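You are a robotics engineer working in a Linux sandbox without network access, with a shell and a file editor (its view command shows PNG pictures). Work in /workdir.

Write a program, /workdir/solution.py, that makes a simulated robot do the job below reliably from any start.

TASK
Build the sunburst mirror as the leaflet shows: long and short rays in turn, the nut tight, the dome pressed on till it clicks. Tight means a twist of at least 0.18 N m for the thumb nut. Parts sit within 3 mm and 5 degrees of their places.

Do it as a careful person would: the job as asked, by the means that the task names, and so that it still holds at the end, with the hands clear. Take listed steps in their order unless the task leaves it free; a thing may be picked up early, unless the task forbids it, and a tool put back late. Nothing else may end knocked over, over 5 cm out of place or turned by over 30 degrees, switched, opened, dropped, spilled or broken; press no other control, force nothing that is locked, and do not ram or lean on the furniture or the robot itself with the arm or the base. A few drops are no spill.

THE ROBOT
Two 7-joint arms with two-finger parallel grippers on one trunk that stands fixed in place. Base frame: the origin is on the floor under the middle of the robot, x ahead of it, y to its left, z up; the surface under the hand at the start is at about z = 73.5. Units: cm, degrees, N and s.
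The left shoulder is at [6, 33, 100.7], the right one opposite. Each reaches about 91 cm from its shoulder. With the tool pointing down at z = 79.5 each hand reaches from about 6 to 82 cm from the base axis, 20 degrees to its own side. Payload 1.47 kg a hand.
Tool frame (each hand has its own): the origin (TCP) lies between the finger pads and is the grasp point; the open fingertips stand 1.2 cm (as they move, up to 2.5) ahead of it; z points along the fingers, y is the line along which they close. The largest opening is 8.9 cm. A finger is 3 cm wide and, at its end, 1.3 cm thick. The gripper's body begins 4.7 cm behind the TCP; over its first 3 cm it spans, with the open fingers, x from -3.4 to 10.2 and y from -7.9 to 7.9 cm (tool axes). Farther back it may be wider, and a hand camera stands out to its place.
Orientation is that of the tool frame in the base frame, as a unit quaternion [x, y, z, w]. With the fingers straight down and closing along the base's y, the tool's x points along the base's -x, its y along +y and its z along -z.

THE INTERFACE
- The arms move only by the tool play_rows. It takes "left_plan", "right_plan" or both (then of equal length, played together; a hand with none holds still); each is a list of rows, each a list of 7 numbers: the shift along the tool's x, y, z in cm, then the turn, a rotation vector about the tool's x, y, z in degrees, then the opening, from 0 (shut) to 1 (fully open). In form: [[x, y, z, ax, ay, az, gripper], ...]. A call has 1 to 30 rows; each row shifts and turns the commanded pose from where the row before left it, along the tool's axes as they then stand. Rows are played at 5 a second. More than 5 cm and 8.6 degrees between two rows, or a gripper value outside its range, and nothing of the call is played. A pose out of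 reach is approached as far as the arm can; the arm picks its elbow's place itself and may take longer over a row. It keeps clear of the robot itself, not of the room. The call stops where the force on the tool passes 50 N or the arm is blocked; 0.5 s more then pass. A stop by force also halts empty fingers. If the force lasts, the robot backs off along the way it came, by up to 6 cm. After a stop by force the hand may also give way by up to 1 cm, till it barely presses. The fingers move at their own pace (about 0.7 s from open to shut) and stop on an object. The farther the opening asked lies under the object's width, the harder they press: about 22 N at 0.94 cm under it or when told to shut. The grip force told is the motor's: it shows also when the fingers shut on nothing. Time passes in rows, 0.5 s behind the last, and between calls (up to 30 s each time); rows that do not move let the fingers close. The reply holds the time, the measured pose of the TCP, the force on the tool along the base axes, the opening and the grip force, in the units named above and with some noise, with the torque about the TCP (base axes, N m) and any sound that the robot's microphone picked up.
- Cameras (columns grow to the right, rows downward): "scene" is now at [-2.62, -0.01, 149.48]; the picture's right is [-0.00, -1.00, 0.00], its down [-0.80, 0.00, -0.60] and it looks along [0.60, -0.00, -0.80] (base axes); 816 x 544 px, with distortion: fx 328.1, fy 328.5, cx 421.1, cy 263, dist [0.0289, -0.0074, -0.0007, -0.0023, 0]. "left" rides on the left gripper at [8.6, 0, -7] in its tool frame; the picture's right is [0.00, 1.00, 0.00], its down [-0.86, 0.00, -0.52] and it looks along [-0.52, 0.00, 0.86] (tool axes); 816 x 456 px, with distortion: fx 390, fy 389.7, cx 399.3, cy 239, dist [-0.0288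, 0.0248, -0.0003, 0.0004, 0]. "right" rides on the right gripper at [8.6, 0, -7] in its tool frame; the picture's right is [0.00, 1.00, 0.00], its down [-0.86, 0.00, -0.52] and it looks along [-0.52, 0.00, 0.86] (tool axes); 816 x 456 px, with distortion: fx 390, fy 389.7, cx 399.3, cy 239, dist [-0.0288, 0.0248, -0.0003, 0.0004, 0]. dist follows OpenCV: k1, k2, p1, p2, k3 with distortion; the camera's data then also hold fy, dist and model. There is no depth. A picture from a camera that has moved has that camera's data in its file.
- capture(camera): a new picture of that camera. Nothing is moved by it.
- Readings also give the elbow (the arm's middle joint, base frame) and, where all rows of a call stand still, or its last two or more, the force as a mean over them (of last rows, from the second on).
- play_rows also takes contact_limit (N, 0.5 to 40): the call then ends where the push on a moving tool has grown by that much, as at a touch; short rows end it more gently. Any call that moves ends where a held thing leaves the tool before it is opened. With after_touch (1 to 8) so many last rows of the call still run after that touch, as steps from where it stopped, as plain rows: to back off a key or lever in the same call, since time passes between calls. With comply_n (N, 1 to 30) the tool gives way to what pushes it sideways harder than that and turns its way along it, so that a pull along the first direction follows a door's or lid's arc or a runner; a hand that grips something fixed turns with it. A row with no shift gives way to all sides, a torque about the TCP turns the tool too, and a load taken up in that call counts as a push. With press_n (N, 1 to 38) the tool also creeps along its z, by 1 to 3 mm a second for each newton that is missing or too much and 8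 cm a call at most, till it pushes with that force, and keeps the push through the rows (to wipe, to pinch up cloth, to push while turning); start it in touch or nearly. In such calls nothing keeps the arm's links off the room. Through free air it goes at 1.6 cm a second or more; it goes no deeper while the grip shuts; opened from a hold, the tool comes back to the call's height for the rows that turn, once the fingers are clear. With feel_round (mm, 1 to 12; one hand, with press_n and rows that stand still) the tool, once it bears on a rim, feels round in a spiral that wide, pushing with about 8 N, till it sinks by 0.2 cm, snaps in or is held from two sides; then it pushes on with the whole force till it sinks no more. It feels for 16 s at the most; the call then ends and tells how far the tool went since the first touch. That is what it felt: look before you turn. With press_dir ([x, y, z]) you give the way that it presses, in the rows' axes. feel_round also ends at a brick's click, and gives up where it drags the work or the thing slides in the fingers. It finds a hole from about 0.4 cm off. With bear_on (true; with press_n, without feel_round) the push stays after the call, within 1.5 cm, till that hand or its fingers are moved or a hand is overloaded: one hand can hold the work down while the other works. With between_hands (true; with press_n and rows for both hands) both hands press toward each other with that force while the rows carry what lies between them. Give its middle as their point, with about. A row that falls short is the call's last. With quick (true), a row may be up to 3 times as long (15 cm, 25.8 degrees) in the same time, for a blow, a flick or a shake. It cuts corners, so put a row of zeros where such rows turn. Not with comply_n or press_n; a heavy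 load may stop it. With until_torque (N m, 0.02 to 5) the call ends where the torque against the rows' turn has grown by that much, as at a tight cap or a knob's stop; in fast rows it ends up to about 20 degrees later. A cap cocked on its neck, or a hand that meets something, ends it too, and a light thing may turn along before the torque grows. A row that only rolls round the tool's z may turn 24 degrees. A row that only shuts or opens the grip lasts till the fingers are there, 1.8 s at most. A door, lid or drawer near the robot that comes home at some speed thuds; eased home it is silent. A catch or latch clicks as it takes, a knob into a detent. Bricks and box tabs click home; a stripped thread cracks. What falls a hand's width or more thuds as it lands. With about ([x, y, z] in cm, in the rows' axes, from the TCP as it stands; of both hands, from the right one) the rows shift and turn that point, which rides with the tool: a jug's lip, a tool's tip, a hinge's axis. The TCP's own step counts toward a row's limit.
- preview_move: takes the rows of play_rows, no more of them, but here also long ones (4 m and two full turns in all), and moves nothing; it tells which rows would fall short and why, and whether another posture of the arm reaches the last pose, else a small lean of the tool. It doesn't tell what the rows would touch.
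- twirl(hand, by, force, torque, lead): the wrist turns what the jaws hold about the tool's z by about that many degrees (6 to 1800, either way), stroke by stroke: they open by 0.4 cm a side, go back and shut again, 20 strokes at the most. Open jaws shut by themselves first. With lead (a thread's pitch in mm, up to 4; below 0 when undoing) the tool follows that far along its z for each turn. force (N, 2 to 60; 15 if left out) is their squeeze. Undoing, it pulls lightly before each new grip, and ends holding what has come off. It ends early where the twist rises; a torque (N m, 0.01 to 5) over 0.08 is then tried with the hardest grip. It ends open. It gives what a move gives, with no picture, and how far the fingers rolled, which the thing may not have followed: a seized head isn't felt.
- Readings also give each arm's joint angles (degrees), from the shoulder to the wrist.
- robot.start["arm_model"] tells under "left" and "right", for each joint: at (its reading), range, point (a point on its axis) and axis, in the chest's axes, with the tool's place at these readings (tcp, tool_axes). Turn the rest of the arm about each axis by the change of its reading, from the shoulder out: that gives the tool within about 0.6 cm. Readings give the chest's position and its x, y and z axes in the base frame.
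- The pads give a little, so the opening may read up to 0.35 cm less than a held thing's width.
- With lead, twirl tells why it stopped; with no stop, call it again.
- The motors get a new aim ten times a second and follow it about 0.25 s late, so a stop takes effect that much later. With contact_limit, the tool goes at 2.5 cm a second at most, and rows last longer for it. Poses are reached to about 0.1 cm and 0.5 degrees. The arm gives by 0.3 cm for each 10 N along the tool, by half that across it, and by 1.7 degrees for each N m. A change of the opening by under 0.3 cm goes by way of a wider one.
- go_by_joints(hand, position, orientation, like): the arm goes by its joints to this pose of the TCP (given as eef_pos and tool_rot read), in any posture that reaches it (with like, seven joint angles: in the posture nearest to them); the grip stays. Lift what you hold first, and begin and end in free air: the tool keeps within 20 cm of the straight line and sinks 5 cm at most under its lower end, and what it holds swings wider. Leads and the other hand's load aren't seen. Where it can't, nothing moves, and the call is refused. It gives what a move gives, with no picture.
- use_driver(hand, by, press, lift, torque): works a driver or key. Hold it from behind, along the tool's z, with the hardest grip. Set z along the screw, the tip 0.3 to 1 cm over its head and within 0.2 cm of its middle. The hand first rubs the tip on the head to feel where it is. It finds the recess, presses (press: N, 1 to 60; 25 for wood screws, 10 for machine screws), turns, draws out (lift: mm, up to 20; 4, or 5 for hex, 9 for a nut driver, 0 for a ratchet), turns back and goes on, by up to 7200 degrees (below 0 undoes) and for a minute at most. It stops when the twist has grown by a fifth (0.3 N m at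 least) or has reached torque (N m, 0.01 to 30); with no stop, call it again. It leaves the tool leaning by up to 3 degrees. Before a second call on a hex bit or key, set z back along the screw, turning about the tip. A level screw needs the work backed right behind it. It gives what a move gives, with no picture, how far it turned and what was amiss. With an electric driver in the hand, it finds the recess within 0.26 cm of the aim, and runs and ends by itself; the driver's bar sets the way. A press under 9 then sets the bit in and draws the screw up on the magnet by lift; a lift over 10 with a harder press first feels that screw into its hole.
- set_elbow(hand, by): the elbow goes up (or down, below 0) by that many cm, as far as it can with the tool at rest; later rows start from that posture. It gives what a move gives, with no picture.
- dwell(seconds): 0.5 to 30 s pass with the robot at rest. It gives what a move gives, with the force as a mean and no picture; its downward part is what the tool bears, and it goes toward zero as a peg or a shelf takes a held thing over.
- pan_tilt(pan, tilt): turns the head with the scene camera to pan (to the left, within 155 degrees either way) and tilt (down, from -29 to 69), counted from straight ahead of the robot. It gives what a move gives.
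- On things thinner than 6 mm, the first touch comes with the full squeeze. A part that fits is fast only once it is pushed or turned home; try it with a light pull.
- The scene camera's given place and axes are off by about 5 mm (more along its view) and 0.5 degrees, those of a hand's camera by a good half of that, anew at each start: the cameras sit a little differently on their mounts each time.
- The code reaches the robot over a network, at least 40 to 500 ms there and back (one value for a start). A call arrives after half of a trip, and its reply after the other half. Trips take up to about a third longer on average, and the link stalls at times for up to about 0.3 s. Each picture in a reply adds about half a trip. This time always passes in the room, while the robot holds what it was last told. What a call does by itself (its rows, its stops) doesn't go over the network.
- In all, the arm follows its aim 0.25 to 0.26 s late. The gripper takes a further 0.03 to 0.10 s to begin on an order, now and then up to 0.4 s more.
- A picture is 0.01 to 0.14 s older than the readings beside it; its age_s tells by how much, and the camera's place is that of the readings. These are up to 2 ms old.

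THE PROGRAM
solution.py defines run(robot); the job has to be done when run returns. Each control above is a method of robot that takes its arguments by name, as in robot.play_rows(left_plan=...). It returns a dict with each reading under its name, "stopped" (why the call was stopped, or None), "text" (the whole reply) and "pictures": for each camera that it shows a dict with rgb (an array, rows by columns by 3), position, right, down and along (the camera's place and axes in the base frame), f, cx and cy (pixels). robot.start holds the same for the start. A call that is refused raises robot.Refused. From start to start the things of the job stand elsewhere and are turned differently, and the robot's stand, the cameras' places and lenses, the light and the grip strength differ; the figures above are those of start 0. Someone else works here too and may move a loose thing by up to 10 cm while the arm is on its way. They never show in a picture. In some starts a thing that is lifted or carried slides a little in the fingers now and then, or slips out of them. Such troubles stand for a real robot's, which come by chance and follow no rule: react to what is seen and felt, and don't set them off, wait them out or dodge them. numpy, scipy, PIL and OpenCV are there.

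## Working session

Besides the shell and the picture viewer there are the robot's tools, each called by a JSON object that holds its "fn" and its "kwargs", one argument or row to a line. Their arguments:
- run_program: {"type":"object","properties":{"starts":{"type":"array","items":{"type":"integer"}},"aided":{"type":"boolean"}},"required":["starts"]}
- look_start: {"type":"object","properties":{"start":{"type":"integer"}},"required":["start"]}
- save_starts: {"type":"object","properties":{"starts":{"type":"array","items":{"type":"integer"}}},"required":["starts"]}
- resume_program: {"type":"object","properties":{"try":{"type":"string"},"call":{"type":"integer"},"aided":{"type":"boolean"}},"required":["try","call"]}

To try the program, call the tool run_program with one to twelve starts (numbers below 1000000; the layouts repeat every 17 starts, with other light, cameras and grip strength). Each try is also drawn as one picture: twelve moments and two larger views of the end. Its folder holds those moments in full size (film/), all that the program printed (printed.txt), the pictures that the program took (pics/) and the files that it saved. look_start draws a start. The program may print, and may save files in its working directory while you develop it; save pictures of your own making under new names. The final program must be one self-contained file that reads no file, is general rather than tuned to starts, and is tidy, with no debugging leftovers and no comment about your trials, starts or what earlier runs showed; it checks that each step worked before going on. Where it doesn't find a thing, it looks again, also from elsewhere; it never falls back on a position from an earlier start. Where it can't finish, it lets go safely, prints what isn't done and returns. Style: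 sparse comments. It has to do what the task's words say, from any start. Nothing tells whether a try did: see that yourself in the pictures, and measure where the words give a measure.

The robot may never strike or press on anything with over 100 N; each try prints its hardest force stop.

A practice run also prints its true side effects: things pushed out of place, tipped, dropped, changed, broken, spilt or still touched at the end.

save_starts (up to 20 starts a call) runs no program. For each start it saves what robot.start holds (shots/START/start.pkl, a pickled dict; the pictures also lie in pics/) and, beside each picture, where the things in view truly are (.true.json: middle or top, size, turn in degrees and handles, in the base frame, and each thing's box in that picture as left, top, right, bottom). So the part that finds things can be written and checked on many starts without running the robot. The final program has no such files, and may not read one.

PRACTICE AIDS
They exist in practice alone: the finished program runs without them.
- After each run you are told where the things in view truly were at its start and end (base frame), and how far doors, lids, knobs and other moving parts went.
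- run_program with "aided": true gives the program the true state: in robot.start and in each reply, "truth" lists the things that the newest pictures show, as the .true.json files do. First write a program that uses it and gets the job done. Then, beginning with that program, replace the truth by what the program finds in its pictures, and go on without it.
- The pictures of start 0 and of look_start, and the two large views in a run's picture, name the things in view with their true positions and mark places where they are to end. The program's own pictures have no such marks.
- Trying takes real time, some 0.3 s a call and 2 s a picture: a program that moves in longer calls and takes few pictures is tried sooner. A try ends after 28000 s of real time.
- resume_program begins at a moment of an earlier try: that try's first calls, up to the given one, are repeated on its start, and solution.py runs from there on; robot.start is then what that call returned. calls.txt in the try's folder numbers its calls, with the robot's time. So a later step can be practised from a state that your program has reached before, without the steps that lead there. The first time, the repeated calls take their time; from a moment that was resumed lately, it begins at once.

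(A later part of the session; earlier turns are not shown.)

{"fn": "run_program", "kwargs": {
  "starts": [36,38,39,40,45,47,48,50,42,44,46,49],
  "aided": true
}}

```text
start 36: the program ran to its end; ended at 1156 s after 540 calls; force stops 0; side effects: none; picture: runs/028_start36/film.png
truly, at the start (base frame, cm): slotted mirror hub middle [50.1, 0.9, 74.9], turned 168.0 degrees; long gold ray middle [34.4, -3.4, 74.2], turned -134.0 degrees; short silver ray middle [66.3, -3.2, 74.2], turned -14.0 degrees; long gold ray middle [37.5, 39.7, 74.2], turned 75.0 degrees; short silver ray middle [62.1, -14.4, 74.2], turned -86.0 degrees; long gold ray middle [41.6, 23.1, 74.2], turned -91.0 degrees; short silver ray middle [32.5, -40.6, 74.2], turned -152.0 degrees; long gold ray middle [70.3, 4.9, 74.2], turned -22.0 degrees; short silver ray middle [54.3, -17.1, 74.2], turned 106.0 degrees; long gold ray middle [66.3, 15.4, 74.2], turned -32.0 degrees; short silver ray middle [46.2, -27.5, 74.2], turned -162.0 degrees; long gold ray middle [37.1, 8.2, 74.2], turned 52.0 degrees; short silver ray middle [61.8, -28.5, 74.2], turned -63.0 degrees; round mirror bezel middle [53.0, 34.2, 74.2], turned -12.0 degrees; thumb nut middle [46.3, -44.5, 74.1], turned -173.0 degrees; mirror dome middle [42.7, -18.5, 74.6], turned 147.0 degrees
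truly, at the end (base frame, cm): slotted mirror hub middle [50.0, 1.1, 74.9], turned 168.0 degrees; long gold ray middle [41.9, -1.8, 74.2], turned -160.0 degrees; short silver ray middle [56.8, -0.4, 74.2], turned -12.0 degrees; long gold ray middle [56.4, -4.7, 74.2], turned -42.0 degrees; short silver ray middle [52.2, -5.6, 74.2], turned -72.0 degrees; long gold ray middle [48.3, -7.3, 74.2], turned -101.0 degrees; short silver ray middle [47.8, 7.6, 74.2], turned 110.0 degrees; long gold ray middle [58.1, 3.8, 74.2], turned 19.0 degrees; short silver ray middle [43.2, 2.4, 74.2], turned 170.0 degrees; long gold ray middle [51.7, 9.4, 74.2], turned 79.0 degrees; short silver ray middle [45.4, -4.2, 74.2], turned -132.0 degrees; long gold ray middle [43.5, 6.7, 74.2], turned 140.0 degrees; short silver ray middle [54.6, 6.2, 74.2], turned 49.0 degrees; round mirror bezel middle [50.0, 1.0, 75.6], turned -50.0 degrees; mirror dome middle [50.0, 1.1, 76.6], turned 171.0 degrees; black mirror tile middle [37.8, -54.8, 74.2], turned 80.0 degrees
the fingers missed the long

start 38: the program ran to its end; ended at 1643 s after 645 calls; force stops 0; side effects: none; picture: runs/028_start38/film.png
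truly, at the start (base frame, cm): slotted mirror hub middle [65.8, 11.2, 74.9], turned -87.0 degrees; long gold ray middle [76.8, 29.2, 74.2], turned -74.0 degrees; short silver ray middle [78.4, 15.9, 74.2], turned -99.0 degrees; long gold ray middle [68.8, 26.4, 74.2], turned 103.0 degrees; short silver ray middle [54.1, -2.0, 74.2], turned 95.0 degrees; long gold ray middle [64.9, 36.8, 74.2], turned 159.0 degrees; short silver ray middle [72.9, 0.2, 74.2], turned -158.0 degrees; long gold ray middle [53.9, 22.1, 74.2], turned 80.0 degrees; short silver ray middle [73.6, -14.5, 74.2], turned -85.0 degrees; long gold ray middle [62.7, 55.7, 74.2], turned 30.0 degrees; short silver ray middle [59.6, -4.5, 74.2], turned 58.0 degrees; long gold ray middle [50.4, 41.6, 74.2], turned 122.0 degrees; short silver ray middle [61.3, -20.0, 74.2], turned 16.0 degrees; round mirror bezel middle [77.2, 49.9, 74.2], turned -69.0 degrees; thumb nut middle [51.4, -16.1, 74.1], turned 22.0 degrees; mirror dome middle [69.9, -23.8, 74.6], turned -173.0 degrees
truly, at the end (base frame, cm): slotted mirror hub middle [57.1, 0.2, 74.9], turned -79.0 degrees; long gold ray middle [65.5, 1.7, 74.2], turned 11.0 degrees; short silver ray middle [62.3, 4.7, 74.2], turned 41.0 degrees; long gold ray middle [48.8, -1.5, 74.2], turned -167.0 degrees; short silver ray middle [51.8, -4.4, 74.2], turned -139.0 degrees; long gold ray middle [59.9, 8.2, 74.2], turned 71.0 degrees; short silver ray middle [58.4, -6.7, 74.2], turned -79.0 degrees; long gold ray middle [51.5, 6.6, 74.2], turned 131.0 degrees; short silver ray middle [55.8, 7.0, 74.2], turned 101.0 degrees; long gold ray middle [62.7, -6.3, 74.2], turned -49.0 degrees; short silver ray middle [50.5, 2.5, 74.2], turned 161.0 degrees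; long gold ray middle [54.3, -7.9, 74.2], turned -109.0 degrees; short silver ray middle [63.7, -2.1, 74.2], turned -19.0 degrees; round mirror bezel middle [57.0, 0.2, 75.6], turned -110.0 degrees; thumb nut middle [57.1, 0.2, 75.9], turned 67.0 degrees; mirror dome middle [57.1, 0.2, 76.6], turned -155.0 degrees

start 39: the program ran to its end; ended at 1286 s after 608 calls; force stops 0; side effects: none; picture: runs/028_start39/film.png
truly, at the start (base frame, cm): slotted mirror hub middle [55.7, 5.2, 74.9], turned 84.0 degrees; long gold ray middle [38.4, -20.4, 74.2], turned -86.0 degrees; short silver ray middle [45.8, -4.6, 74.2], turned 88.0 degrees; long gold ray middle [32.1, 7.7, 74.2], turned 150.0 degrees; short silver ray middle [40.2, -35.3, 74.2], turned 24.0 degrees; long gold ray middle [38.7, 26.7, 74.2], turned 1.0 degrees; short silver ray middle [30.6, -25.8, 74.2], turned 88.0 degrees; long gold ray middle [49.2, 14.4, 74.2], turned -3.0 degrees; short silver ray middle [36.7, -6.8, 74.2], turned 90.0 degrees; long gold ray middle [52.7, 30.2, 74.2], turned -4.0 degrees; short silver ray middle [53.6, -16.9, 74.2], turned -49.0 degrees; long gold ray middle [51.2, 22.0, 74.2], turned 178.0 degrees; short silver ray middle [66.8, -47.7, 74.2], turned 166.0 degrees; round mirror bezel middle [34.1, 37.9, 74.2], turned 124.0 degrees; thumb nut middle [35.3, -47.9, 74.1], turned -118.0 degrees; mirror dome middle [50.9, -27.7, 74.6], turned -136.0 degrees
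truly, at the end (base frame, cm): slotted mirror hub middle [46.3, 4.7, 74.9], turned 81.0 degrees; long gold ray middle [41.0, -1.9, 74.2], turned -128.0 degrees; short silver ray middle [39.8, 2.2, 74.2], turned -159.0 degrees; long gold ray middle [37.9, 6.0, 74.2], turned 172.0 degrees; short silver ray middle [51.7, 0.3, 74.2], turned -39.0 degrees; long gold ray middle [54.8, 3.4, 74.2], turned -9.0 degrees; short silver ray middle [47.4, 11.6, 74.2], turned 81.0 degrees; long gold ray middle [51.7, 11.4, 74.2], turned 51.0 degrees; short silver ray middle [40.9, 9.1, 74.2], turned 141.0 degrees; long gold ray middle [49.4, -3.3, 74.2], turned -69.0 degrees; short silver ray middle [45.2, -2.2, 74.2], turned -99.0 degrees; long gold ray middle [43.3, 12.7, 74.2], turned 111.0 degrees; short silver ray middle [52.8, 7.2, 74.2], turned 21.0 degrees; round mirror bezel middle [46.3, 4.7, 75.6], turned 69.0 degrees; mirror dome middle [46.3, 4.7, 76.6], turned -93.0 degrees; black mirror tile middle [32.8, -54.8, 74.2], turned 80.0 degrees

start 40: the program ran to its end; ended at 1435 s after 639 calls; force stops 0; side effects: none; picture: runs/028_start40/film.png
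truly, at the start (base frame, cm): slotted mirror hub middle [61.9, -1.7, 74.9], turned -83.0 degrees; long gold ray middle [48.2, 11.4, 74.2], turned 65.0 degrees; short silver ray middle [49.4, -11.3, 74.2], turned -90.0 degrees; long gold ray middle [53.9, 22.9, 74.2], turned -3.0 degrees; short silver ray middle [58.9, -17.2, 74.2], turned 53.0 degrees; long gold ray middle [50.5, 27.2, 74.2], turned 0.0 degrees; short silver ray middle [57.2, -35.5, 74.2], turned -128.0 degrees; long gold ray middle [73.6, 13.1, 74.2], turned 170.0 degrees; short silver ray middle [68.3, -19.0, 74.2], turned 11.0 degrees; long gold ray middle [66.1, 7.6, 74.2], turned 5.0 degrees; short silver ray middle [56.1, -25.7, 74.2], turned 5.0 degrees; long gold ray middle [67.5, 33.6, 74.2], turned 15.0 degrees; short silver ray middle [69.3, -44.7, 74.2], turned 110.0 degrees; round mirror bezel middle [52.8, 37.6, 74.2], turned 120.0 degrees; thumb nut middle [61.1, -53.1, 74.1], turned -75.0 degrees; mirror dome middle [46.7, -27.1, 74.6], turned -115.0 degrees
truly, at the end (base frame, cm): slotted mirror hub middle [56.1, 1.0, 74.9], turned -86.0 degrees; long gold ray middle [51.2, 8.0, 74.2], turned 126.0 degrees; short silver ray middle [49.8, 3.9, 74.2], turned 156.0 degrees; long gold ray middle [64.6, 1.7, 74.2], turned 5.0 degrees; short silver ray middle [56.6, -6.0, 74.2], turned -85.0 degrees; long gold ray middle [60.9, -6.1, 74.2], turned -55.0 degrees; short silver ray middle [50.4, -3.0, 74.2], turned -145.0 degrees; long gold ray middle [47.6, 0.2, 74.2], turned -174.0 degrees; short silver ray middle [55.5, 7.9, 74.2], turned 96.0 degrees; long gold ray middle [59.7, 8.7, 74.2], turned 66.0 degrees; short silver ray middle [62.4, -2.0, 74.2], turned -25.0 degrees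; long gold ray middle [52.5, -6.8, 74.2], turned -115.0 degrees; short silver ray middle [61.8, 4.9, 74.2], turned 35.0 degrees; round mirror bezel middle [56.1, 1.0, 75.6], turned 84.0 degrees; mirror dome middle [56.1, 1.0, 76.6], turned -98.0 degrees; black mirror tile middle [47.8, -54.8, 74.2], turned 80.0 degrees
the nut doesn't come tight

start 45: the program ran to its end; ended at 1247 s after 578 calls; force stops 0; side effects: none; picture: runs/028_start45/film.png
truly, at the start (base frame, cm): slotted mirror hub middle [42.5, 7.8, 74.9], turned -108.0 degrees; long gold ray middle [52.9, 44.2, 74.2], turned 95.0 degrees; short silver ray middle [44.6, -27.7, 74.2], turned 73.0 degrees; long gold ray middle [54.9, 20.2, 74.2], turned -24.0 degrees; short silver ray middle [57.9, -16.9, 74.2], turned -27.0 degrees; long gold ray middle [53.6, 2.7, 74.2], turned 77.0 degrees; short silver ray middle [39.5, -20.6, 74.2], turned -177.0 degrees; long gold ray middle [41.3, 27.3, 74.2], turned 68.0 degrees; short silver ray middle [40.9, -7.2, 74.2], turned 151.0 degrees; long gold ray middle [67.4, 26.7, 74.2], turned 45.0 degrees; short silver ray middle [60.2, -37.3, 74.2], turned -56.0 degrees; long gold ray middle [62.7, 46.7, 74.2], turned -102.0 degrees; short silver ray middle [36.8, -29.4, 74.2], turned -48.0 degrees; round mirror bezel middle [40.7, 41.6, 74.2], turned 159.0 degrees; thumb nut middle [64.1, -27.4, 74.1], turned 122.0 degrees; mirror dome middle [61.9, 7.6, 74.6], turned -82.0 degrees
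truly, at the end (base frame, cm): slotted mirror hub middle [43.5, 13.5, 74.9], turned -106.0 degrees; long gold ray middle [45.7, 21.7, 74.2], turned 75.0 degrees; short silver ray middle [36.8, 15.3, 74.2], turned 165.0 degrees; long gold ray middle [51.7, 15.6, 74.2], turned 15.0 degrees; short silver ray middle [50.2, 11.6, 74.2], turned -15.0 degrees; long gold ray middle [35.2, 11.3, 74.2], turned -165.0 degrees; short silver ray middle [45.2, 6.7, 74.2], turned -75.0 degrees; long gold ray middle [37.5, 19.6, 74.2], turned 135.0 degrees; short silver ray middle [38.5, 8.6, 74.2], turned -135.0 degrees; long gold ray middle [49.5, 7.3, 74.2], turned -45.0 degrees; short silver ray middle [48.4, 18.3, 74.2], turned 45.0 degrees; long gold ray middle [41.2, 5.2, 74.2], turned -105.0 degrees; short silver ray middle [41.7, 20.2, 74.2], turned 105.0 degrees; round mirror bezel middle [43.5, 13.5, 75.6], turned 115.0 degrees; mirror dome middle [43.5, 13.5, 76.6], turned -80.0 degrees; black mirror tile middle [37.8, -44.8, 74.2], turned 80.0 degrees
the views of the hub don't agree
the short is not in the fingers

start 47: the program ran to its end; ended at 1732 s after 730 calls; force stops 0; side effects: none; picture: runs/028_start47/film.png
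truly, at the start (base frame, cm): slotted mirror hub middle [58.1, 3.9, 74.9], turned 127.0 degrees; long gold ray middle [49.9, 21.8, 74.2], turned 129.0 degrees; short silver ray middle [50.8, -26.1, 74.2], turned -57.0 degrees; long gold ray middle [44.3, 34.6, 74.2], turned -170.0 degrees; short silver ray middle [44.9, 9.4, 74.2], turned 97.0 degrees; long gold ray middle [50.0, 43.2, 74.2], turned -173.0 degrees; short silver ray middle [43.0, -36.8, 74.2], turned 166.0 degrees; long gold ray middle [60.8, 21.0, 74.2], turned 129.0 degrees; short silver ray middle [59.7, -32.8, 74.2], turned 150.0 degrees; long gold ray middle [69.1, 31.2, 74.2], turned 29.0 degrees; short silver ray middle [62.5, -11.9, 74.2], turned 81.0 degrees; long gold ray middle [69.0, 11.5, 74.2], turned -96.0 degrees; short silver ray middle [49.9, -8.3, 74.2], turned 12.0 degrees; round mirror bezel middle [67.0, 48.6, 74.2], turned -71.0 degrees; thumb nut middle [41.7, -20.0, 74.1], turned -3.0 degrees; mirror dome middle [56.8, -15.5, 74.6], turned -92.0 degrees
truly, at the end (base frame, cm): slotted mirror hub middle [54.4, 2.9, 74.9], turned 125.0 degrees; long gold ray middle [53.6, 11.4, 74.2], turned 96.0 degrees; short silver ray middle [61.3, 3.4, 74.2], turned 5.0 degrees; long gold ray middle [46.6, 6.4, 74.2], turned 156.0 degrees; short silver ray middle [50.4, 8.6, 74.2], turned 125.0 degrees; long gold ray middle [55.1, -5.7, 74.2], turned -85.0 degrees; short silver ray middle [57.3, 9.2, 74.2], turned 66.0 degrees; long gold ray middle [47.4, -2.1, 74.2], turned -144.0 degrees; short silver ray middle [47.4, 2.3, 74.2], turned -174.0 degrees; long gold ray middle [62.1, -0.8, 74.2], turned -25.0 degrees; short silver ray middle [58.3, -2.9, 74.2], turned -55.0 degrees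; long gold ray middle [61.3, 7.8, 74.2], turned 36.0 degrees; short silver ray middle [51.4, -3.4, 74.2], turned -115.0 degrees; round mirror bezel middle [54.4, 2.9, 75.6], turned -122.0 degrees; mirror dome middle [54.4, 2.9, 76.6], turned 21.0 degrees; black mirror tile middle [42.8, -44.8, 74.2], turned 80.0 degrees
the left arm was stopped in row 7 (left hand): the held thing left the tool; the commanded pose is now the measured one
the fingers missed the short

start 48: the program ran to its end; ended at 1242 s after 603 calls; force stops 0; side effects: none; picture: runs/028_start48/film.png
truly, at the start (base frame, cm): slotted mirror hub middle [36.7, 9.8, 74.9], turned -12.0 degrees; long gold ray middle [38.5, 26.5, 74.2], turned -140.0 degrees; short silver ray middle [38.4, -3.1, 74.2], turned 20.0 degrees; long gold ray middle [60.2, 14.5, 74.2], turned 25.0 degrees; short silver ray middle [39.5, -16.8, 74.2], turned 85.0 degrees; long gold ray middle [29.7, 33.2, 74.2], turned 91.0 degrees; short silver ray middle [55.9, -6.9, 74.2], turned -15.0 degrees; long gold ray middle [49.0, 16.7, 74.2], turned -73.0 degrees; short silver ray middle [49.9, 7.8, 74.2], turned -16.0 degrees; long gold ray middle [67.6, 36.0, 74.2], turned 174.0 degrees; short silver ray middle [58.0, -29.1, 74.2], turned 36.0 degrees; long gold ray middle [64.3, 25.2, 74.2], turned 87.0 degrees; short silver ray middle [43.8, -28.8, 74.2], turned 160.0 degrees; round mirror bezel middle [39.0, 46.0, 74.2], turned 91.0 degrees; thumb nut middle [47.2, -1.5, 74.1], turned -59.0 degrees; mirror dome middle [32.5, -18.6, 74.6], turned -4.0 degrees
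truly, at the end (base frame, cm): slotted mirror hub middle [39.2, 11.2, 74.9], turned -15.0 degrees; long gold ray middle [36.9, 19.4, 74.2], turned 107.0 degrees; short silver ray middle [44.2, 6.2, 74.2], turned -45.0 degrees; long gold ray middle [47.5, 9.0, 74.2], turned -14.0 degrees; short silver ray middle [32.5, 9.3, 74.2], turned -164.0 degrees; long gold ray middle [30.9, 13.3, 74.2], turned 166.0 degrees; short silver ray middle [34.2, 16.0, 74.2], turned 136.0 degrees; long gold ray middle [45.1, 17.3, 74.2], turned 47.0 degrees; short silver ray middle [37.4, 4.4, 74.2], turned -105.0 degrees; long gold ray middle [41.5, 2.9, 74.2], turned -75.0 degrees; short silver ray middle [45.9, 13.0, 74.2], turned 16.0 degrees; long gold ray middle [33.2, 5.1, 74.2], turned -134.0 degrees; short silver ray middle [40.9, 17.9, 74.2], turned 76.0 degrees; round mirror bezel middle [39.2, 11.2, 75.6], turned 41.0 degrees; mirror dome middle [39.2, 11.2, 76.6], turned 19.0 degrees; black mirror tile middle [32.8, -44.8, 74.2], turned 80.0 degrees

start 50: the program ran to its end; ended at 1750 s after 729 calls; force stops 0; side effects: none; picture: runs/028_start50/film.png
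truly, at the start (base frame, cm): slotted mirror hub middle [51.9, 9.5, 74.9], turned -6.0 degrees; long gold ray middle [48.4, 26.1, 74.2], turned -168.0 degrees; short silver ray middle [57.8, -12.1, 74.2], turned 150.0 degrees; long gold ray middle [62.6, 27.6, 74.2], turned -5.0 degrees; short silver ray middle [66.9, -7.4, 74.2], turned -75.0 degrees; long gold ray middle [41.4, 11.7, 74.2], turned 86.0 degrees; short silver ray middle [41.9, -1.8, 74.2], turned 105.0 degrees; long gold ray middle [67.2, 13.4, 74.2], turned 49.0 degrees; short silver ray middle [48.0, -39.6, 74.2], turned -94.0 degrees; long gold ray middle [69.7, 5.2, 74.2], turned 174.0 degrees; short silver ray middle [65.1, -34.3, 74.2], turned -65.0 degrees; long gold ray middle [53.5, 38.9, 74.2], turned -135.0 degrees; short silver ray middle [55.9, -23.0, 74.2], turned -179.0 degrees; round mirror bezel middle [68.7, 42.1, 74.2], turned -5.0 degrees; thumb nut middle [48.8, -3.2, 74.1], turned -141.0 degrees; mirror dome middle [48.8, -29.4, 74.6], turned -66.0 degrees
truly, at the end (base frame, cm): slotted mirror hub middle [50.3, 7.8, 74.9], turned -3.0 degrees; long gold ray middle [46.4, 15.4, 74.2], turned 117.0 degrees; short silver ray middle [44.4, 11.6, 74.2], turned 148.0 degrees; long gold ray middle [54.9, 14.9, 74.2], turned 57.0 degrees; short silver ray middle [56.4, 10.9, 74.2], turned 27.0 degrees; long gold ray middle [54.1, 0.1, 74.2], turned -64.0 degrees; short silver ray middle [44.0, 4.6, 74.2], turned -153.0 degrees; long gold ray middle [58.8, 7.3, 74.2], turned -3.0 degrees; short silver ray middle [50.6, 14.7, 74.2], turned 88.0 degrees; long gold ray middle [45.5, 0.6, 74.2], turned -123.0 degrees; short silver ray middle [49.8, 0.8, 74.2], turned -94.0 degrees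; long gold ray middle [41.7, 8.2, 74.2], turned 178.0 degrees; short silver ray middle [56.1, 3.9, 74.2], turned -33.0 degrees; round mirror bezel middle [50.2, 7.7, 75.6], turned -45.0 degrees; thumb nut middle [50.3, 7.8, 75.9], turned 8.0 degrees; mirror dome middle [50.3, 7.8, 76.6], turned -23.0 degrees
the fingers missed the long
the long has been moved
no room for the fingers round the short
the left arm was out of reach

start 42: the program ran to its end; ended at 1623 s after 705 calls; force stops 0; side effects: none; picture: runs/028_start42/film.png
truly, at the start (base frame, cm): slotted mirror hub middle [44.0, 3.0, 74.9], turned -90.0 degrees; long gold ray middle [42.3, 17.0, 74.2], turned -67.0 degrees; short silver ray middle [39.2, -8.9, 74.2], turned -3.0 degrees; long gold ray middle [37.7, 43.8, 74.2], turned -63.0 degrees; short silver ray middle [34.5, -41.2, 74.2], turned 45.0 degrees; long gold ray middle [34.8, 26.8, 74.2], turned 170.0 degrees; short silver ray middle [44.9, -34.5, 74.2], turned -10.0 degrees; long gold ray middle [57.0, 19.6, 74.2], turned -176.0 degrees; short silver ray middle [55.5, -37.6, 74.2], turned -15.0 degrees; long gold ray middle [31.9, 9.8, 74.2], turned 140.0 degrees; short silver ray middle [48.2, -13.8, 74.2], turned 9.0 degrees; long gold ray middle [57.1, -5.6, 74.2], turned 89.0 degrees; short silver ray middle [38.1, -25.5, 74.2], turned 12.0 degrees; round mirror bezel middle [60.1, 31.0, 74.2], turned 14.0 degrees; thumb nut middle [33.4, -15.2, 74.1], turned 115.0 degrees; mirror dome middle [47.7, -23.7, 74.6], turned -14.0 degrees
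truly, at the end (base frame, cm): slotted mirror hub middle [43.7, 2.2, 74.9], turned -87.0 degrees; long gold ray middle [52.2, 2.6, 74.2], turned 3.0 degrees; short silver ray middle [37.8, -1.5, 74.2], turned -148.0 degrees; long gold ray middle [39.8, -5.4, 74.2], turned -117.0 degrees; short silver ray middle [43.3, 9.1, 74.2], turned 93.0 degrees; long gold ray middle [47.6, 9.8, 74.2], turned 63.0 degrees; short silver ray middle [37.5, 5.4, 74.2], turned 153.0 degrees; long gold ray middle [39.0, 9.4, 74.2], turned 123.0 degrees; short silver ray middle [49.5, 6.0, 74.2], turned 34.0 degrees; long gold ray middle [35.1, 1.7, 74.2], turned -177.0 degrees; short silver ray middle [44.0, -4.8, 74.2], turned -87.0 degrees; long gold ray middle [48.3, -5.0, 74.2], turned -57.0 degrees; short silver ray middle [49.8, -1.0, 74.2], turned -27.0 degrees; round mirror bezel middle [43.7, 2.2, 75.6], turned -22.0 degrees; thumb nut middle [43.7, 2.2, 75.9], turned -168.0 degrees; mirror dome middle [43.7, 2.2, 76.6], turned 14.0 degrees
the right arm was stopped in row 27 (right hand): the held thing left the tool; the commanded pose is now the measured one
the left arm was stopped in row 1 (left hand): the held thing left the tool; the commanded pose is now the measured one

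start 44: the program ran to its end; ended at 1220 s after 557 calls; force stops 0; side effects: none; picture: runs/028_start44/film.png
truly, at the start (base frame, cm): slotted mirror hub middle [55.2, 1.1, 74.9], turned 76.0 degrees; long gold ray middle [37.6, 7.7, 74.2], turned -107.0 degrees; short silver ray middle [44.3, -18.6, 74.2], turned -46.0 degrees; long gold ray middle [49.1, 22.8, 74.2], turned -5.0 degrees; short silver ray middle [36.7, -45.5, 74.2], turned 33.0 degrees; long gold ray middle [43.1, 27.2, 74.2], turned 2.0 degrees; short silver ray middle [38.9, -28.7, 74.2], turned -92.0 degrees; long gold ray middle [76.4, 11.3, 74.2], turned -89.0 degrees; short silver ray middle [58.1, -24.0, 74.2], turned 32.0 degrees; long gold ray middle [49.3, 13.4, 74.2], turned 3.0 degrees; short silver ray middle [54.4, -15.5, 74.2], turned 43.0 degrees; long gold ray middle [38.3, 37.4, 74.2], turned -122.0 degrees; short silver ray middle [55.3, -45.7, 74.2], turned -36.0 degrees; round mirror bezel middle [50.8, 37.8, 74.2], turned -29.0 degrees; thumb nut middle [62.9, -10.2, 74.1], turned -23.0 degrees; mirror dome middle [48.6, -35.4, 74.6], turned -156.0 degrees
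truly, at the end (base frame, cm): slotted mirror hub middle [52.8, 1.3, 74.9], turned 74.0 degrees; long gold ray middle [46.8, 7.4, 74.2], turned 135.0 degrees; short silver ray middle [47.9, -3.6, 74.2], turned -135.0 degrees; long gold ray middle [61.1, 3.5, 74.2], turned 15.0 degrees; short silver ray middle [57.8, 6.2, 74.2], turned 45.0 degrees; long gold ray middle [50.6, -6.9, 74.2], turned -105.0 degrees; short silver ray middle [51.0, 8.1, 74.2], turned 105.0 degrees; long gold ray middle [58.8, -4.8, 74.2], turned -45.0 degrees; short silver ray middle [54.6, -5.4, 74.2], turned -75.0 degrees; long gold ray middle [55.1, 9.6, 74.2], turned 75.0 degrees; short silver ray middle [46.1, 3.2, 74.2], turned 165.0 degrees; long gold ray middle [44.6, -0.9, 74.2], turned -164.0 degrees; short silver ray middle [59.5, -0.5, 74.2], turned -15.0 degrees; round mirror bezel middle [52.8, 1.3, 75.6], turned -65.0 degrees; mirror dome middle [52.8, 1.3, 76.6], turned -120.0 degrees; black mirror tile middle [37.8, -54.8, 74.2], turned 80.0 degrees

start 46: the program ran to its end; ended at 1253 s after 590 calls; force stops 0; side effects: none; picture: runs/028_start46/film.png
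truly, at the start (base frame, cm): slotted mirror hub middle [50.9, 9.5, 74.9], turned -88.0 degrees; long gold ray middle [47.9, 21.1, 74.2], turned -26.0 degrees; short silver ray middle [55.4, 0.6, 74.2], turned -5.0 degrees; long gold ray middle [41.5, 8.2, 74.2], turned -83.0 degrees; short silver ray middle [44.3, -5.3, 74.2], turned 7.0 degrees; long gold ray middle [44.5, 30.5, 74.2], turned -164.0 degrees; short silver ray middle [64.2, -3.1, 74.2], turned 98.0 degrees; long gold ray middle [70.0, 24.7, 74.2], turned 119.0 degrees; short silver ray middle [53.6, -20.1, 74.2], turned -87.0 degrees; long gold ray middle [60.5, 27.2, 74.2], turned 129.0 degrees; short silver ray middle [62.0, 12.0, 74.2], turned 93.0 degrees; long gold ray middle [69.3, 37.7, 74.2], turned -79.0 degrees; short silver ray middle [61.6, -13.2, 74.2], turned -93.0 degrees; round mirror bezel middle [49.5, 43.0, 74.2], turned 23.0 degrees; thumb nut middle [64.1, -25.5, 74.1], turned -129.0 degrees; mirror dome middle [48.1, -29.4, 74.6], turned -67.0 degrees
truly, at the end (base frame, cm): slotted mirror hub middle [51.0, 10.0, 74.9], turned -91.0 degrees; long gold ray middle [51.1, 18.6, 74.2], turned 91.0 degrees; short silver ray middle [47.4, 4.1, 74.2], turned -121.0 degrees; long gold ray middle [43.6, 5.8, 74.2], turned -150.0 degrees; short silver ray middle [54.3, 3.9, 74.2], turned -62.0 degrees; long gold ray middle [43.6, 14.4, 74.2], turned 150.0 degrees; short silver ray middle [44.1, 10.1, 74.2], turned -180.0 degrees; long gold ray middle [58.5, 14.2, 74.2], turned 30.0 degrees; short silver ray middle [57.9, 9.9, 74.2], turned -1.0 degrees; long gold ray middle [58.3, 5.6, 74.2], turned -31.0 degrees; short silver ray middle [54.6, 16.0, 74.2], turned 59.0 degrees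; long gold ray middle [50.8, 1.5, 74.2], turned -91.0 degrees; short silver ray middle [47.6, 16.1, 74.2], turned 121.0 degrees; round mirror bezel middle [51.0, 10.0, 75.6], turned -23.0 degrees; mirror dome middle [51.0, 10.0, 76.6], turned -23.0 degrees; black mirror tile middle [42.8, -44.8, 74.2], turned 80.0 degrees

start 49: the program ran to its end; ended at 1205 s after 560 calls; force stops 0; side effects: none; picture: runs/028_start49/film.png
truly, at the start (base frame, cm): slotted mirror hub middle [56.0, 1.8, 74.9], turned 166.0 degrees; long gold ray middle [53.9, 17.4, 74.2], turned -45.0 degrees; short silver ray middle [39.2, -7.0, 74.2], turned -82.0 degrees; long gold ray middle [48.9, 25.9, 74.2], turned -10.0 degrees; short silver ray middle [68.5, -33.0, 74.2], turned 37.0 degrees; long gold ray middle [47.9, 50.1, 74.2], turned -48.0 degrees; short silver ray middle [52.7, -15.4, 74.2], turned -109.0 degrees; long gold ray middle [72.2, 14.1, 74.2], turned -95.0 degrees; short silver ray middle [63.4, -24.3, 74.2], turned 75.0 degrees; long gold ray middle [46.1, 33.5, 74.2], turned 156.0 degrees; short silver ray middle [67.2, -7.1, 74.2], turned 91.0 degrees; long gold ray middle [42.6, 9.9, 74.2], turned 46.0 degrees; short silver ray middle [46.0, -25.4, 74.2], turned -87.0 degrees; round mirror bezel middle [65.8, 40.5, 74.2], turned -43.0 degrees; thumb nut middle [56.2, -32.3, 74.1], turned -167.0 degrees; mirror dome middle [49.1, -34.7, 74.6], turned 150.0 degrees
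truly, at the end (base frame, cm): slotted mirror hub middle [56.7, 1.9, 74.9], turned 164.0 degrees; long gold ray middle [48.4, -0.4, 74.2], turned -164.0 degrees; short silver ray middle [51.6, -2.9, 74.2], turned -136.0 degrees; long gold ray middle [58.9, 10.1, 74.2], turned 74.0 degrees; short silver ray middle [61.6, 6.7, 74.2], turned 44.0 degrees; long gold ray middle [62.6, -4.2, 74.2], turned -46.0 degrees; short silver ray middle [49.9, 3.8, 74.2], turned 165.0 degrees; long gold ray middle [64.9, 4.0, 74.2], turned 15.0 degrees; short silver ray middle [63.3, 0.0, 74.2], turned -16.0 degrees; long gold ray middle [54.3, -6.3, 74.2], turned -106.0 degrees; short silver ray middle [58.3, -4.9, 74.2], turned -76.0 degrees; long gold ray middle [50.6, 8.0, 74.2], turned 135.0 degrees; short silver ray middle [54.9, 8.6, 74.2], turned 104.0 degrees; round mirror bezel middle [56.6, 1.9, 75.6], turned -78.0 degrees; mirror dome middle [56.7, 1.9, 76.6], turned -175.0 degrees; black mirror tile middle [42.8, -49.8, 74.2], turned 80.0 degrees
```

```bash
cd /workdir; grep -E "stroke|pin |TROUBLE|stud " runs/028_start40/log.txt | sed -E 's/stopped in row ([0-9]+) \((left|right) hand\): the torque grew by the amount asked; the commanded pose is now the measured one/STOP\1/' | grep -v "pin after" | cut -c1-190; echo; grep -B3 -A6 "out of reach" runs/028_start50/log.txt | cut -c1-220; grep -B2 -A4 "don't agree" runs/028_start45/log.txt | cut -c1-200
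```

```text
 430 stud [-0.04, -0.02, -0.16] | true [-0.04, -0.07] z 75.6 yaw 87.0 t0
 453 stud [0.03, 0.11, 0.72] | true [-0.01, 0.13] z 76.7 yaw 73.0 t0
 454 stroke None [55.92, 0.74, 78.65] 0.11 [0.0, -0.01, -0.01] 4.40 | true [0.09, 0.23] z 76.6 yaw -124.0 t0
 465 stroke None [56.05, 0.95, 78.24] -0.15 [0.0, 0.01, 0.01] 4.44 | true [0.13, -0.04] z 76.5 yaw 48.0 t0
 468 stroke None [55.97, 1.01, 78.07] 0.18 [-0.02, 0.01, 0.01] 4.36 | true [0.13, 0.06] z 76.5 yaw -143.0 t0
 474 stroke None [55.91, 0.96, 78.0] 0.05 [-0.01, -0.03, 0.03] 4.36 | true [0.03, -0.04] z 76.4 yaw 19.0 t0
 480 stroke None [55.95, 0.98, 78.07] -0.20 [-0.02, 0.03, -0.01] 4.38 | true [0.13, 0.06] z 76.3 yaw -163.0 t0
 486 stroke STOP13 [55.96, 1.01, 77.71] 164.06 [-0.05, -0.02, 0.03] 4.41 | true [0.03, 0.06] z 76.3 yaw 11.0 t0
 505 pin [-0.1, 0.01, -0.32] [-3.7, 2.7, 13.2] [-57.5, -58.5, 116.0, 141.1, -0.7, -3.3, -4.7] | true [0.02, -0.0] z 74.9 yaw -84.0 t0
 506 stroke None [55.95, 0.93, 78.06] -75.03 [-0.02, 0.06, 0.0] 2.95 | true [0.02, -0.1] z 76.2 yaw -64.0 t0
 509 pin [-0.09, 0.0, -0.31] [-4.4, 1.5, 10.5] [-57.5, -58.4, 116.0, 141.0, -0.8, -3.3, -4.7] | true [0.02, -0.1] z 74.9 yaw -85.0 t0
 510 stroke None [55.95, 0.92, 78.08] -75.10 [-0.03, 0.0, 0.01] 2.96 | true [0.02, -0.1] z 76.2 yaw -137.0 t0
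 516 pin [-0.08, 0.0, -0.31] [-3.4, 1.3, 11.4] [-57.6, -58.4, 116.0, 141.0, -0.9, -3.3, -4.6] | true [0.02, -0.1] z 74.9 yaw -85.0 t0
 517 stroke None [55.97, 0.88, 78.04] -75.13 [-0.04, 0.02, 0.0] 2.93 | true [0.02, -0.1] z 76.2 yaw 148.0 t0
 523 pin [-0.07, -0.01, -0.31] [-3.8, 2.0, 9.6] [-57.6, -58.4, 116.0, 141.0, -1.0, -3.2, -4.6] | true [0.02, -0.1] z 74.9 yaw -85.0 t0
 524 stroke None [55.95, 0.99, 78.17] -74.98 [0.02, -0.01, 0.0] 2.92 | true [0.02, -0.0] z 76.2 yaw 77.0 t0
 530 pin [-0.06, -0.01, -0.31] [-2.8, 1.5, 12.3] [-57.6, -58.4, 116.0, 141.0, -1.0, -3.3, -4.6] | true [0.02, -0.0] z 74.9 yaw -84.0 t0
 531 stroke None [55.99, 0.98, 78.14] -74.99 [-0.01, 0.03, 0.0] 3.00 | true [0.12, -0.1] z 76.1 yaw 2.0 t0
 537 pin [-0.06, -0.01, -0.31] [-2.3, 1.8, 8.6] [-57.6, -58.4, 116.0, 140.9, -1.1, -3.2, -4.6] | true [0.12, -0.1] z 74.9 yaw -85.0 t0
 538 stroke None [55.99, 0.93, 78.04] -75.15 [0.04, 0.0, -0.02] 2.92 | true [0.02, -0.1] z 76.1 yaw -73.0 t0
 541 pin [-0.03, -0.03, -0.31] [-2.9, 1.4, 8.4] [-57.6, -58.4, 116.0, 140.9, -1.2, -3.2, -4.5] | true [0.02, -0.1] z 74.9 yaw -85.0 t0
 542 stroke None [56.03, 0.9, 78.11] -74.87 [0.0, 0.01, 0.01] 3.00 | true [0.12, -0.1] z 76.1 yaw -148.0 t0
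 552 TROUBLE the nut doesn't come tight 1239.90 right [56.0, 1.0, 81.1] o4.41 hub[56.1,0.9,74.9]-85.0;bezel[56.1,0.9,75.6]85.0;nut[56.1,0.9,76.1]-148.0
 574 stroke None [56.22, 0.91, 77.89] 0.85 [0.01, 0.03, 0.03] 4.34 | true [0.15, 0.05] z 76.0 yaw 20.0 t0
 580 stroke None [56.18, 0.97, 78.17] -0.28 [0.02, -0.01, -0.03] 4.34 | true [0.15, 0.05] z 75.9 yaw -163.0 t0
 584 stroke STOP10 [56.2, 0.97, 77.97] -142.01 [-0.13, -0.02, -0.07] 2.91 | true [0.15, 0.05] z 75.9 yaw 68.0 t0
 602 pin [0.03, 0.06, -0.32] [-5.1, 2.5, 13.4] [11.7, 18.2, 7.8, 139.5, 127.4, 32.5, -69.0] | true [0.09, 0.0] z 74.9 yaw -85.0 t0
 603 stroke STOP15 [56.03, 1.09, 78.19] -35.97 [0.04, -0.05, 0.0] 2.88 | true [0.09, 0.0] z 75.9 yaw 31.0 t0
 609 pin [0.04, 0.06, -0.34] [-0.1, -1.2, 6.2] [11.7, 18.2, 7.7, 139.5, 127.5, 32.6, -69.1] | true [0.09, 0.0] z 74.9 yaw -86.0 t0
 610 stroke STOP5 [56.04, 1.01, 78.07] -5.39 [-0.07, -0.01, -0.07] 2.92 | true [0.09, 0.0] z 75.9 yaw 30.0 t0
 632 stud [0.02, -0.01, 0.03] | true [-0.0, 0.01] z 76.6 yaw -97.0 t0

 633 stroke None [50.0, 7.76, 78.13] 0.12 [0.0, -0.04, 0.0] 4.37 | true [-0.06, 0.04] z 75.9 yaw 71.0 t0
 639 stroke stopped in row 5 (right hand): the torque grew by the amount asked; the commanded pose is now the measured one [50.12, 7.72, 78.06] -39.82 [-0.01, -0.03, -0.06] 2.96 | true [-0.06, -0.06] z 75.9 yaw 30.0 t0
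 643 sight <hub 50.09 7.75 -10.8 z0.00 s1.81> | true [0.01, -0.05] z 74.9 yaw -11.0 t0
 653 TROUBLE the left arm was out of reach 1570.30 right [50.0, 7.8, 83.2] o4.43 hub[50.1,7.7,74.9]-11.0;bezel[50.1,7.7,75.6]-52.0;nut[50.1,7.7,75.9]30.0
 653 
 670 sight <hub 50.10 7.75 -10.8 z0.00 s1.79> | true [0.0, -0.05] z 74.9 yaw -11.0 t0
 673 stroke stopped in row 5 (right hand): the torque grew by the amount asked; the commanded pose is now the measured one [50.17, 7.74, 78.16] -18.58 [-0.03, -0.03, 0.04] 2.90 | true [0.1, -0.05] z 75.9 yaw 19.0 t0
 677 sight <hub 50.16 7.73 -3.7 z0.00 s1.29> | true [0.04, -0.03] z 74.9 yaw -4.0 t0
 690 pin [0.01, -0.01, -0.34] [-4.6, 4.0, 15.0] [40.0, 9.1, 10.0, 154.0, -119.9, 41.1, 69.9] | true [0.04, -0.03] z 74.9 yaw -4.0 t0
 691 stroke stopped in row 6 (right hand): the torque grew by the amount asked; the commanded pose is now the measured one [50.04, 7.66, 78.07] -9.89 [-0.03, -0.01, -0.06] 2.98 | true [0.04, -0.03] z 75.9 yaw 9.0 t0
  32 survey [] 16
  43 mount left None 5
  43 TROUBLE the views of the hub don't agree 101.70 left [41.4, 4.7, 82.3] o3.98 
  43 
  66 mount left [-0.11, -0.2, -0.09, -0.15, 0.06, 0.17] 5
  79 mount right [-0.32, -0.16, 0.23, -0.05, -0.09, 0.33] 5
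  85 sight <hub 45.80 14.83 16.5 z0.00 s1.88> | true [0.0, 0.07] z 74.9 yaw -104.0 t0
```

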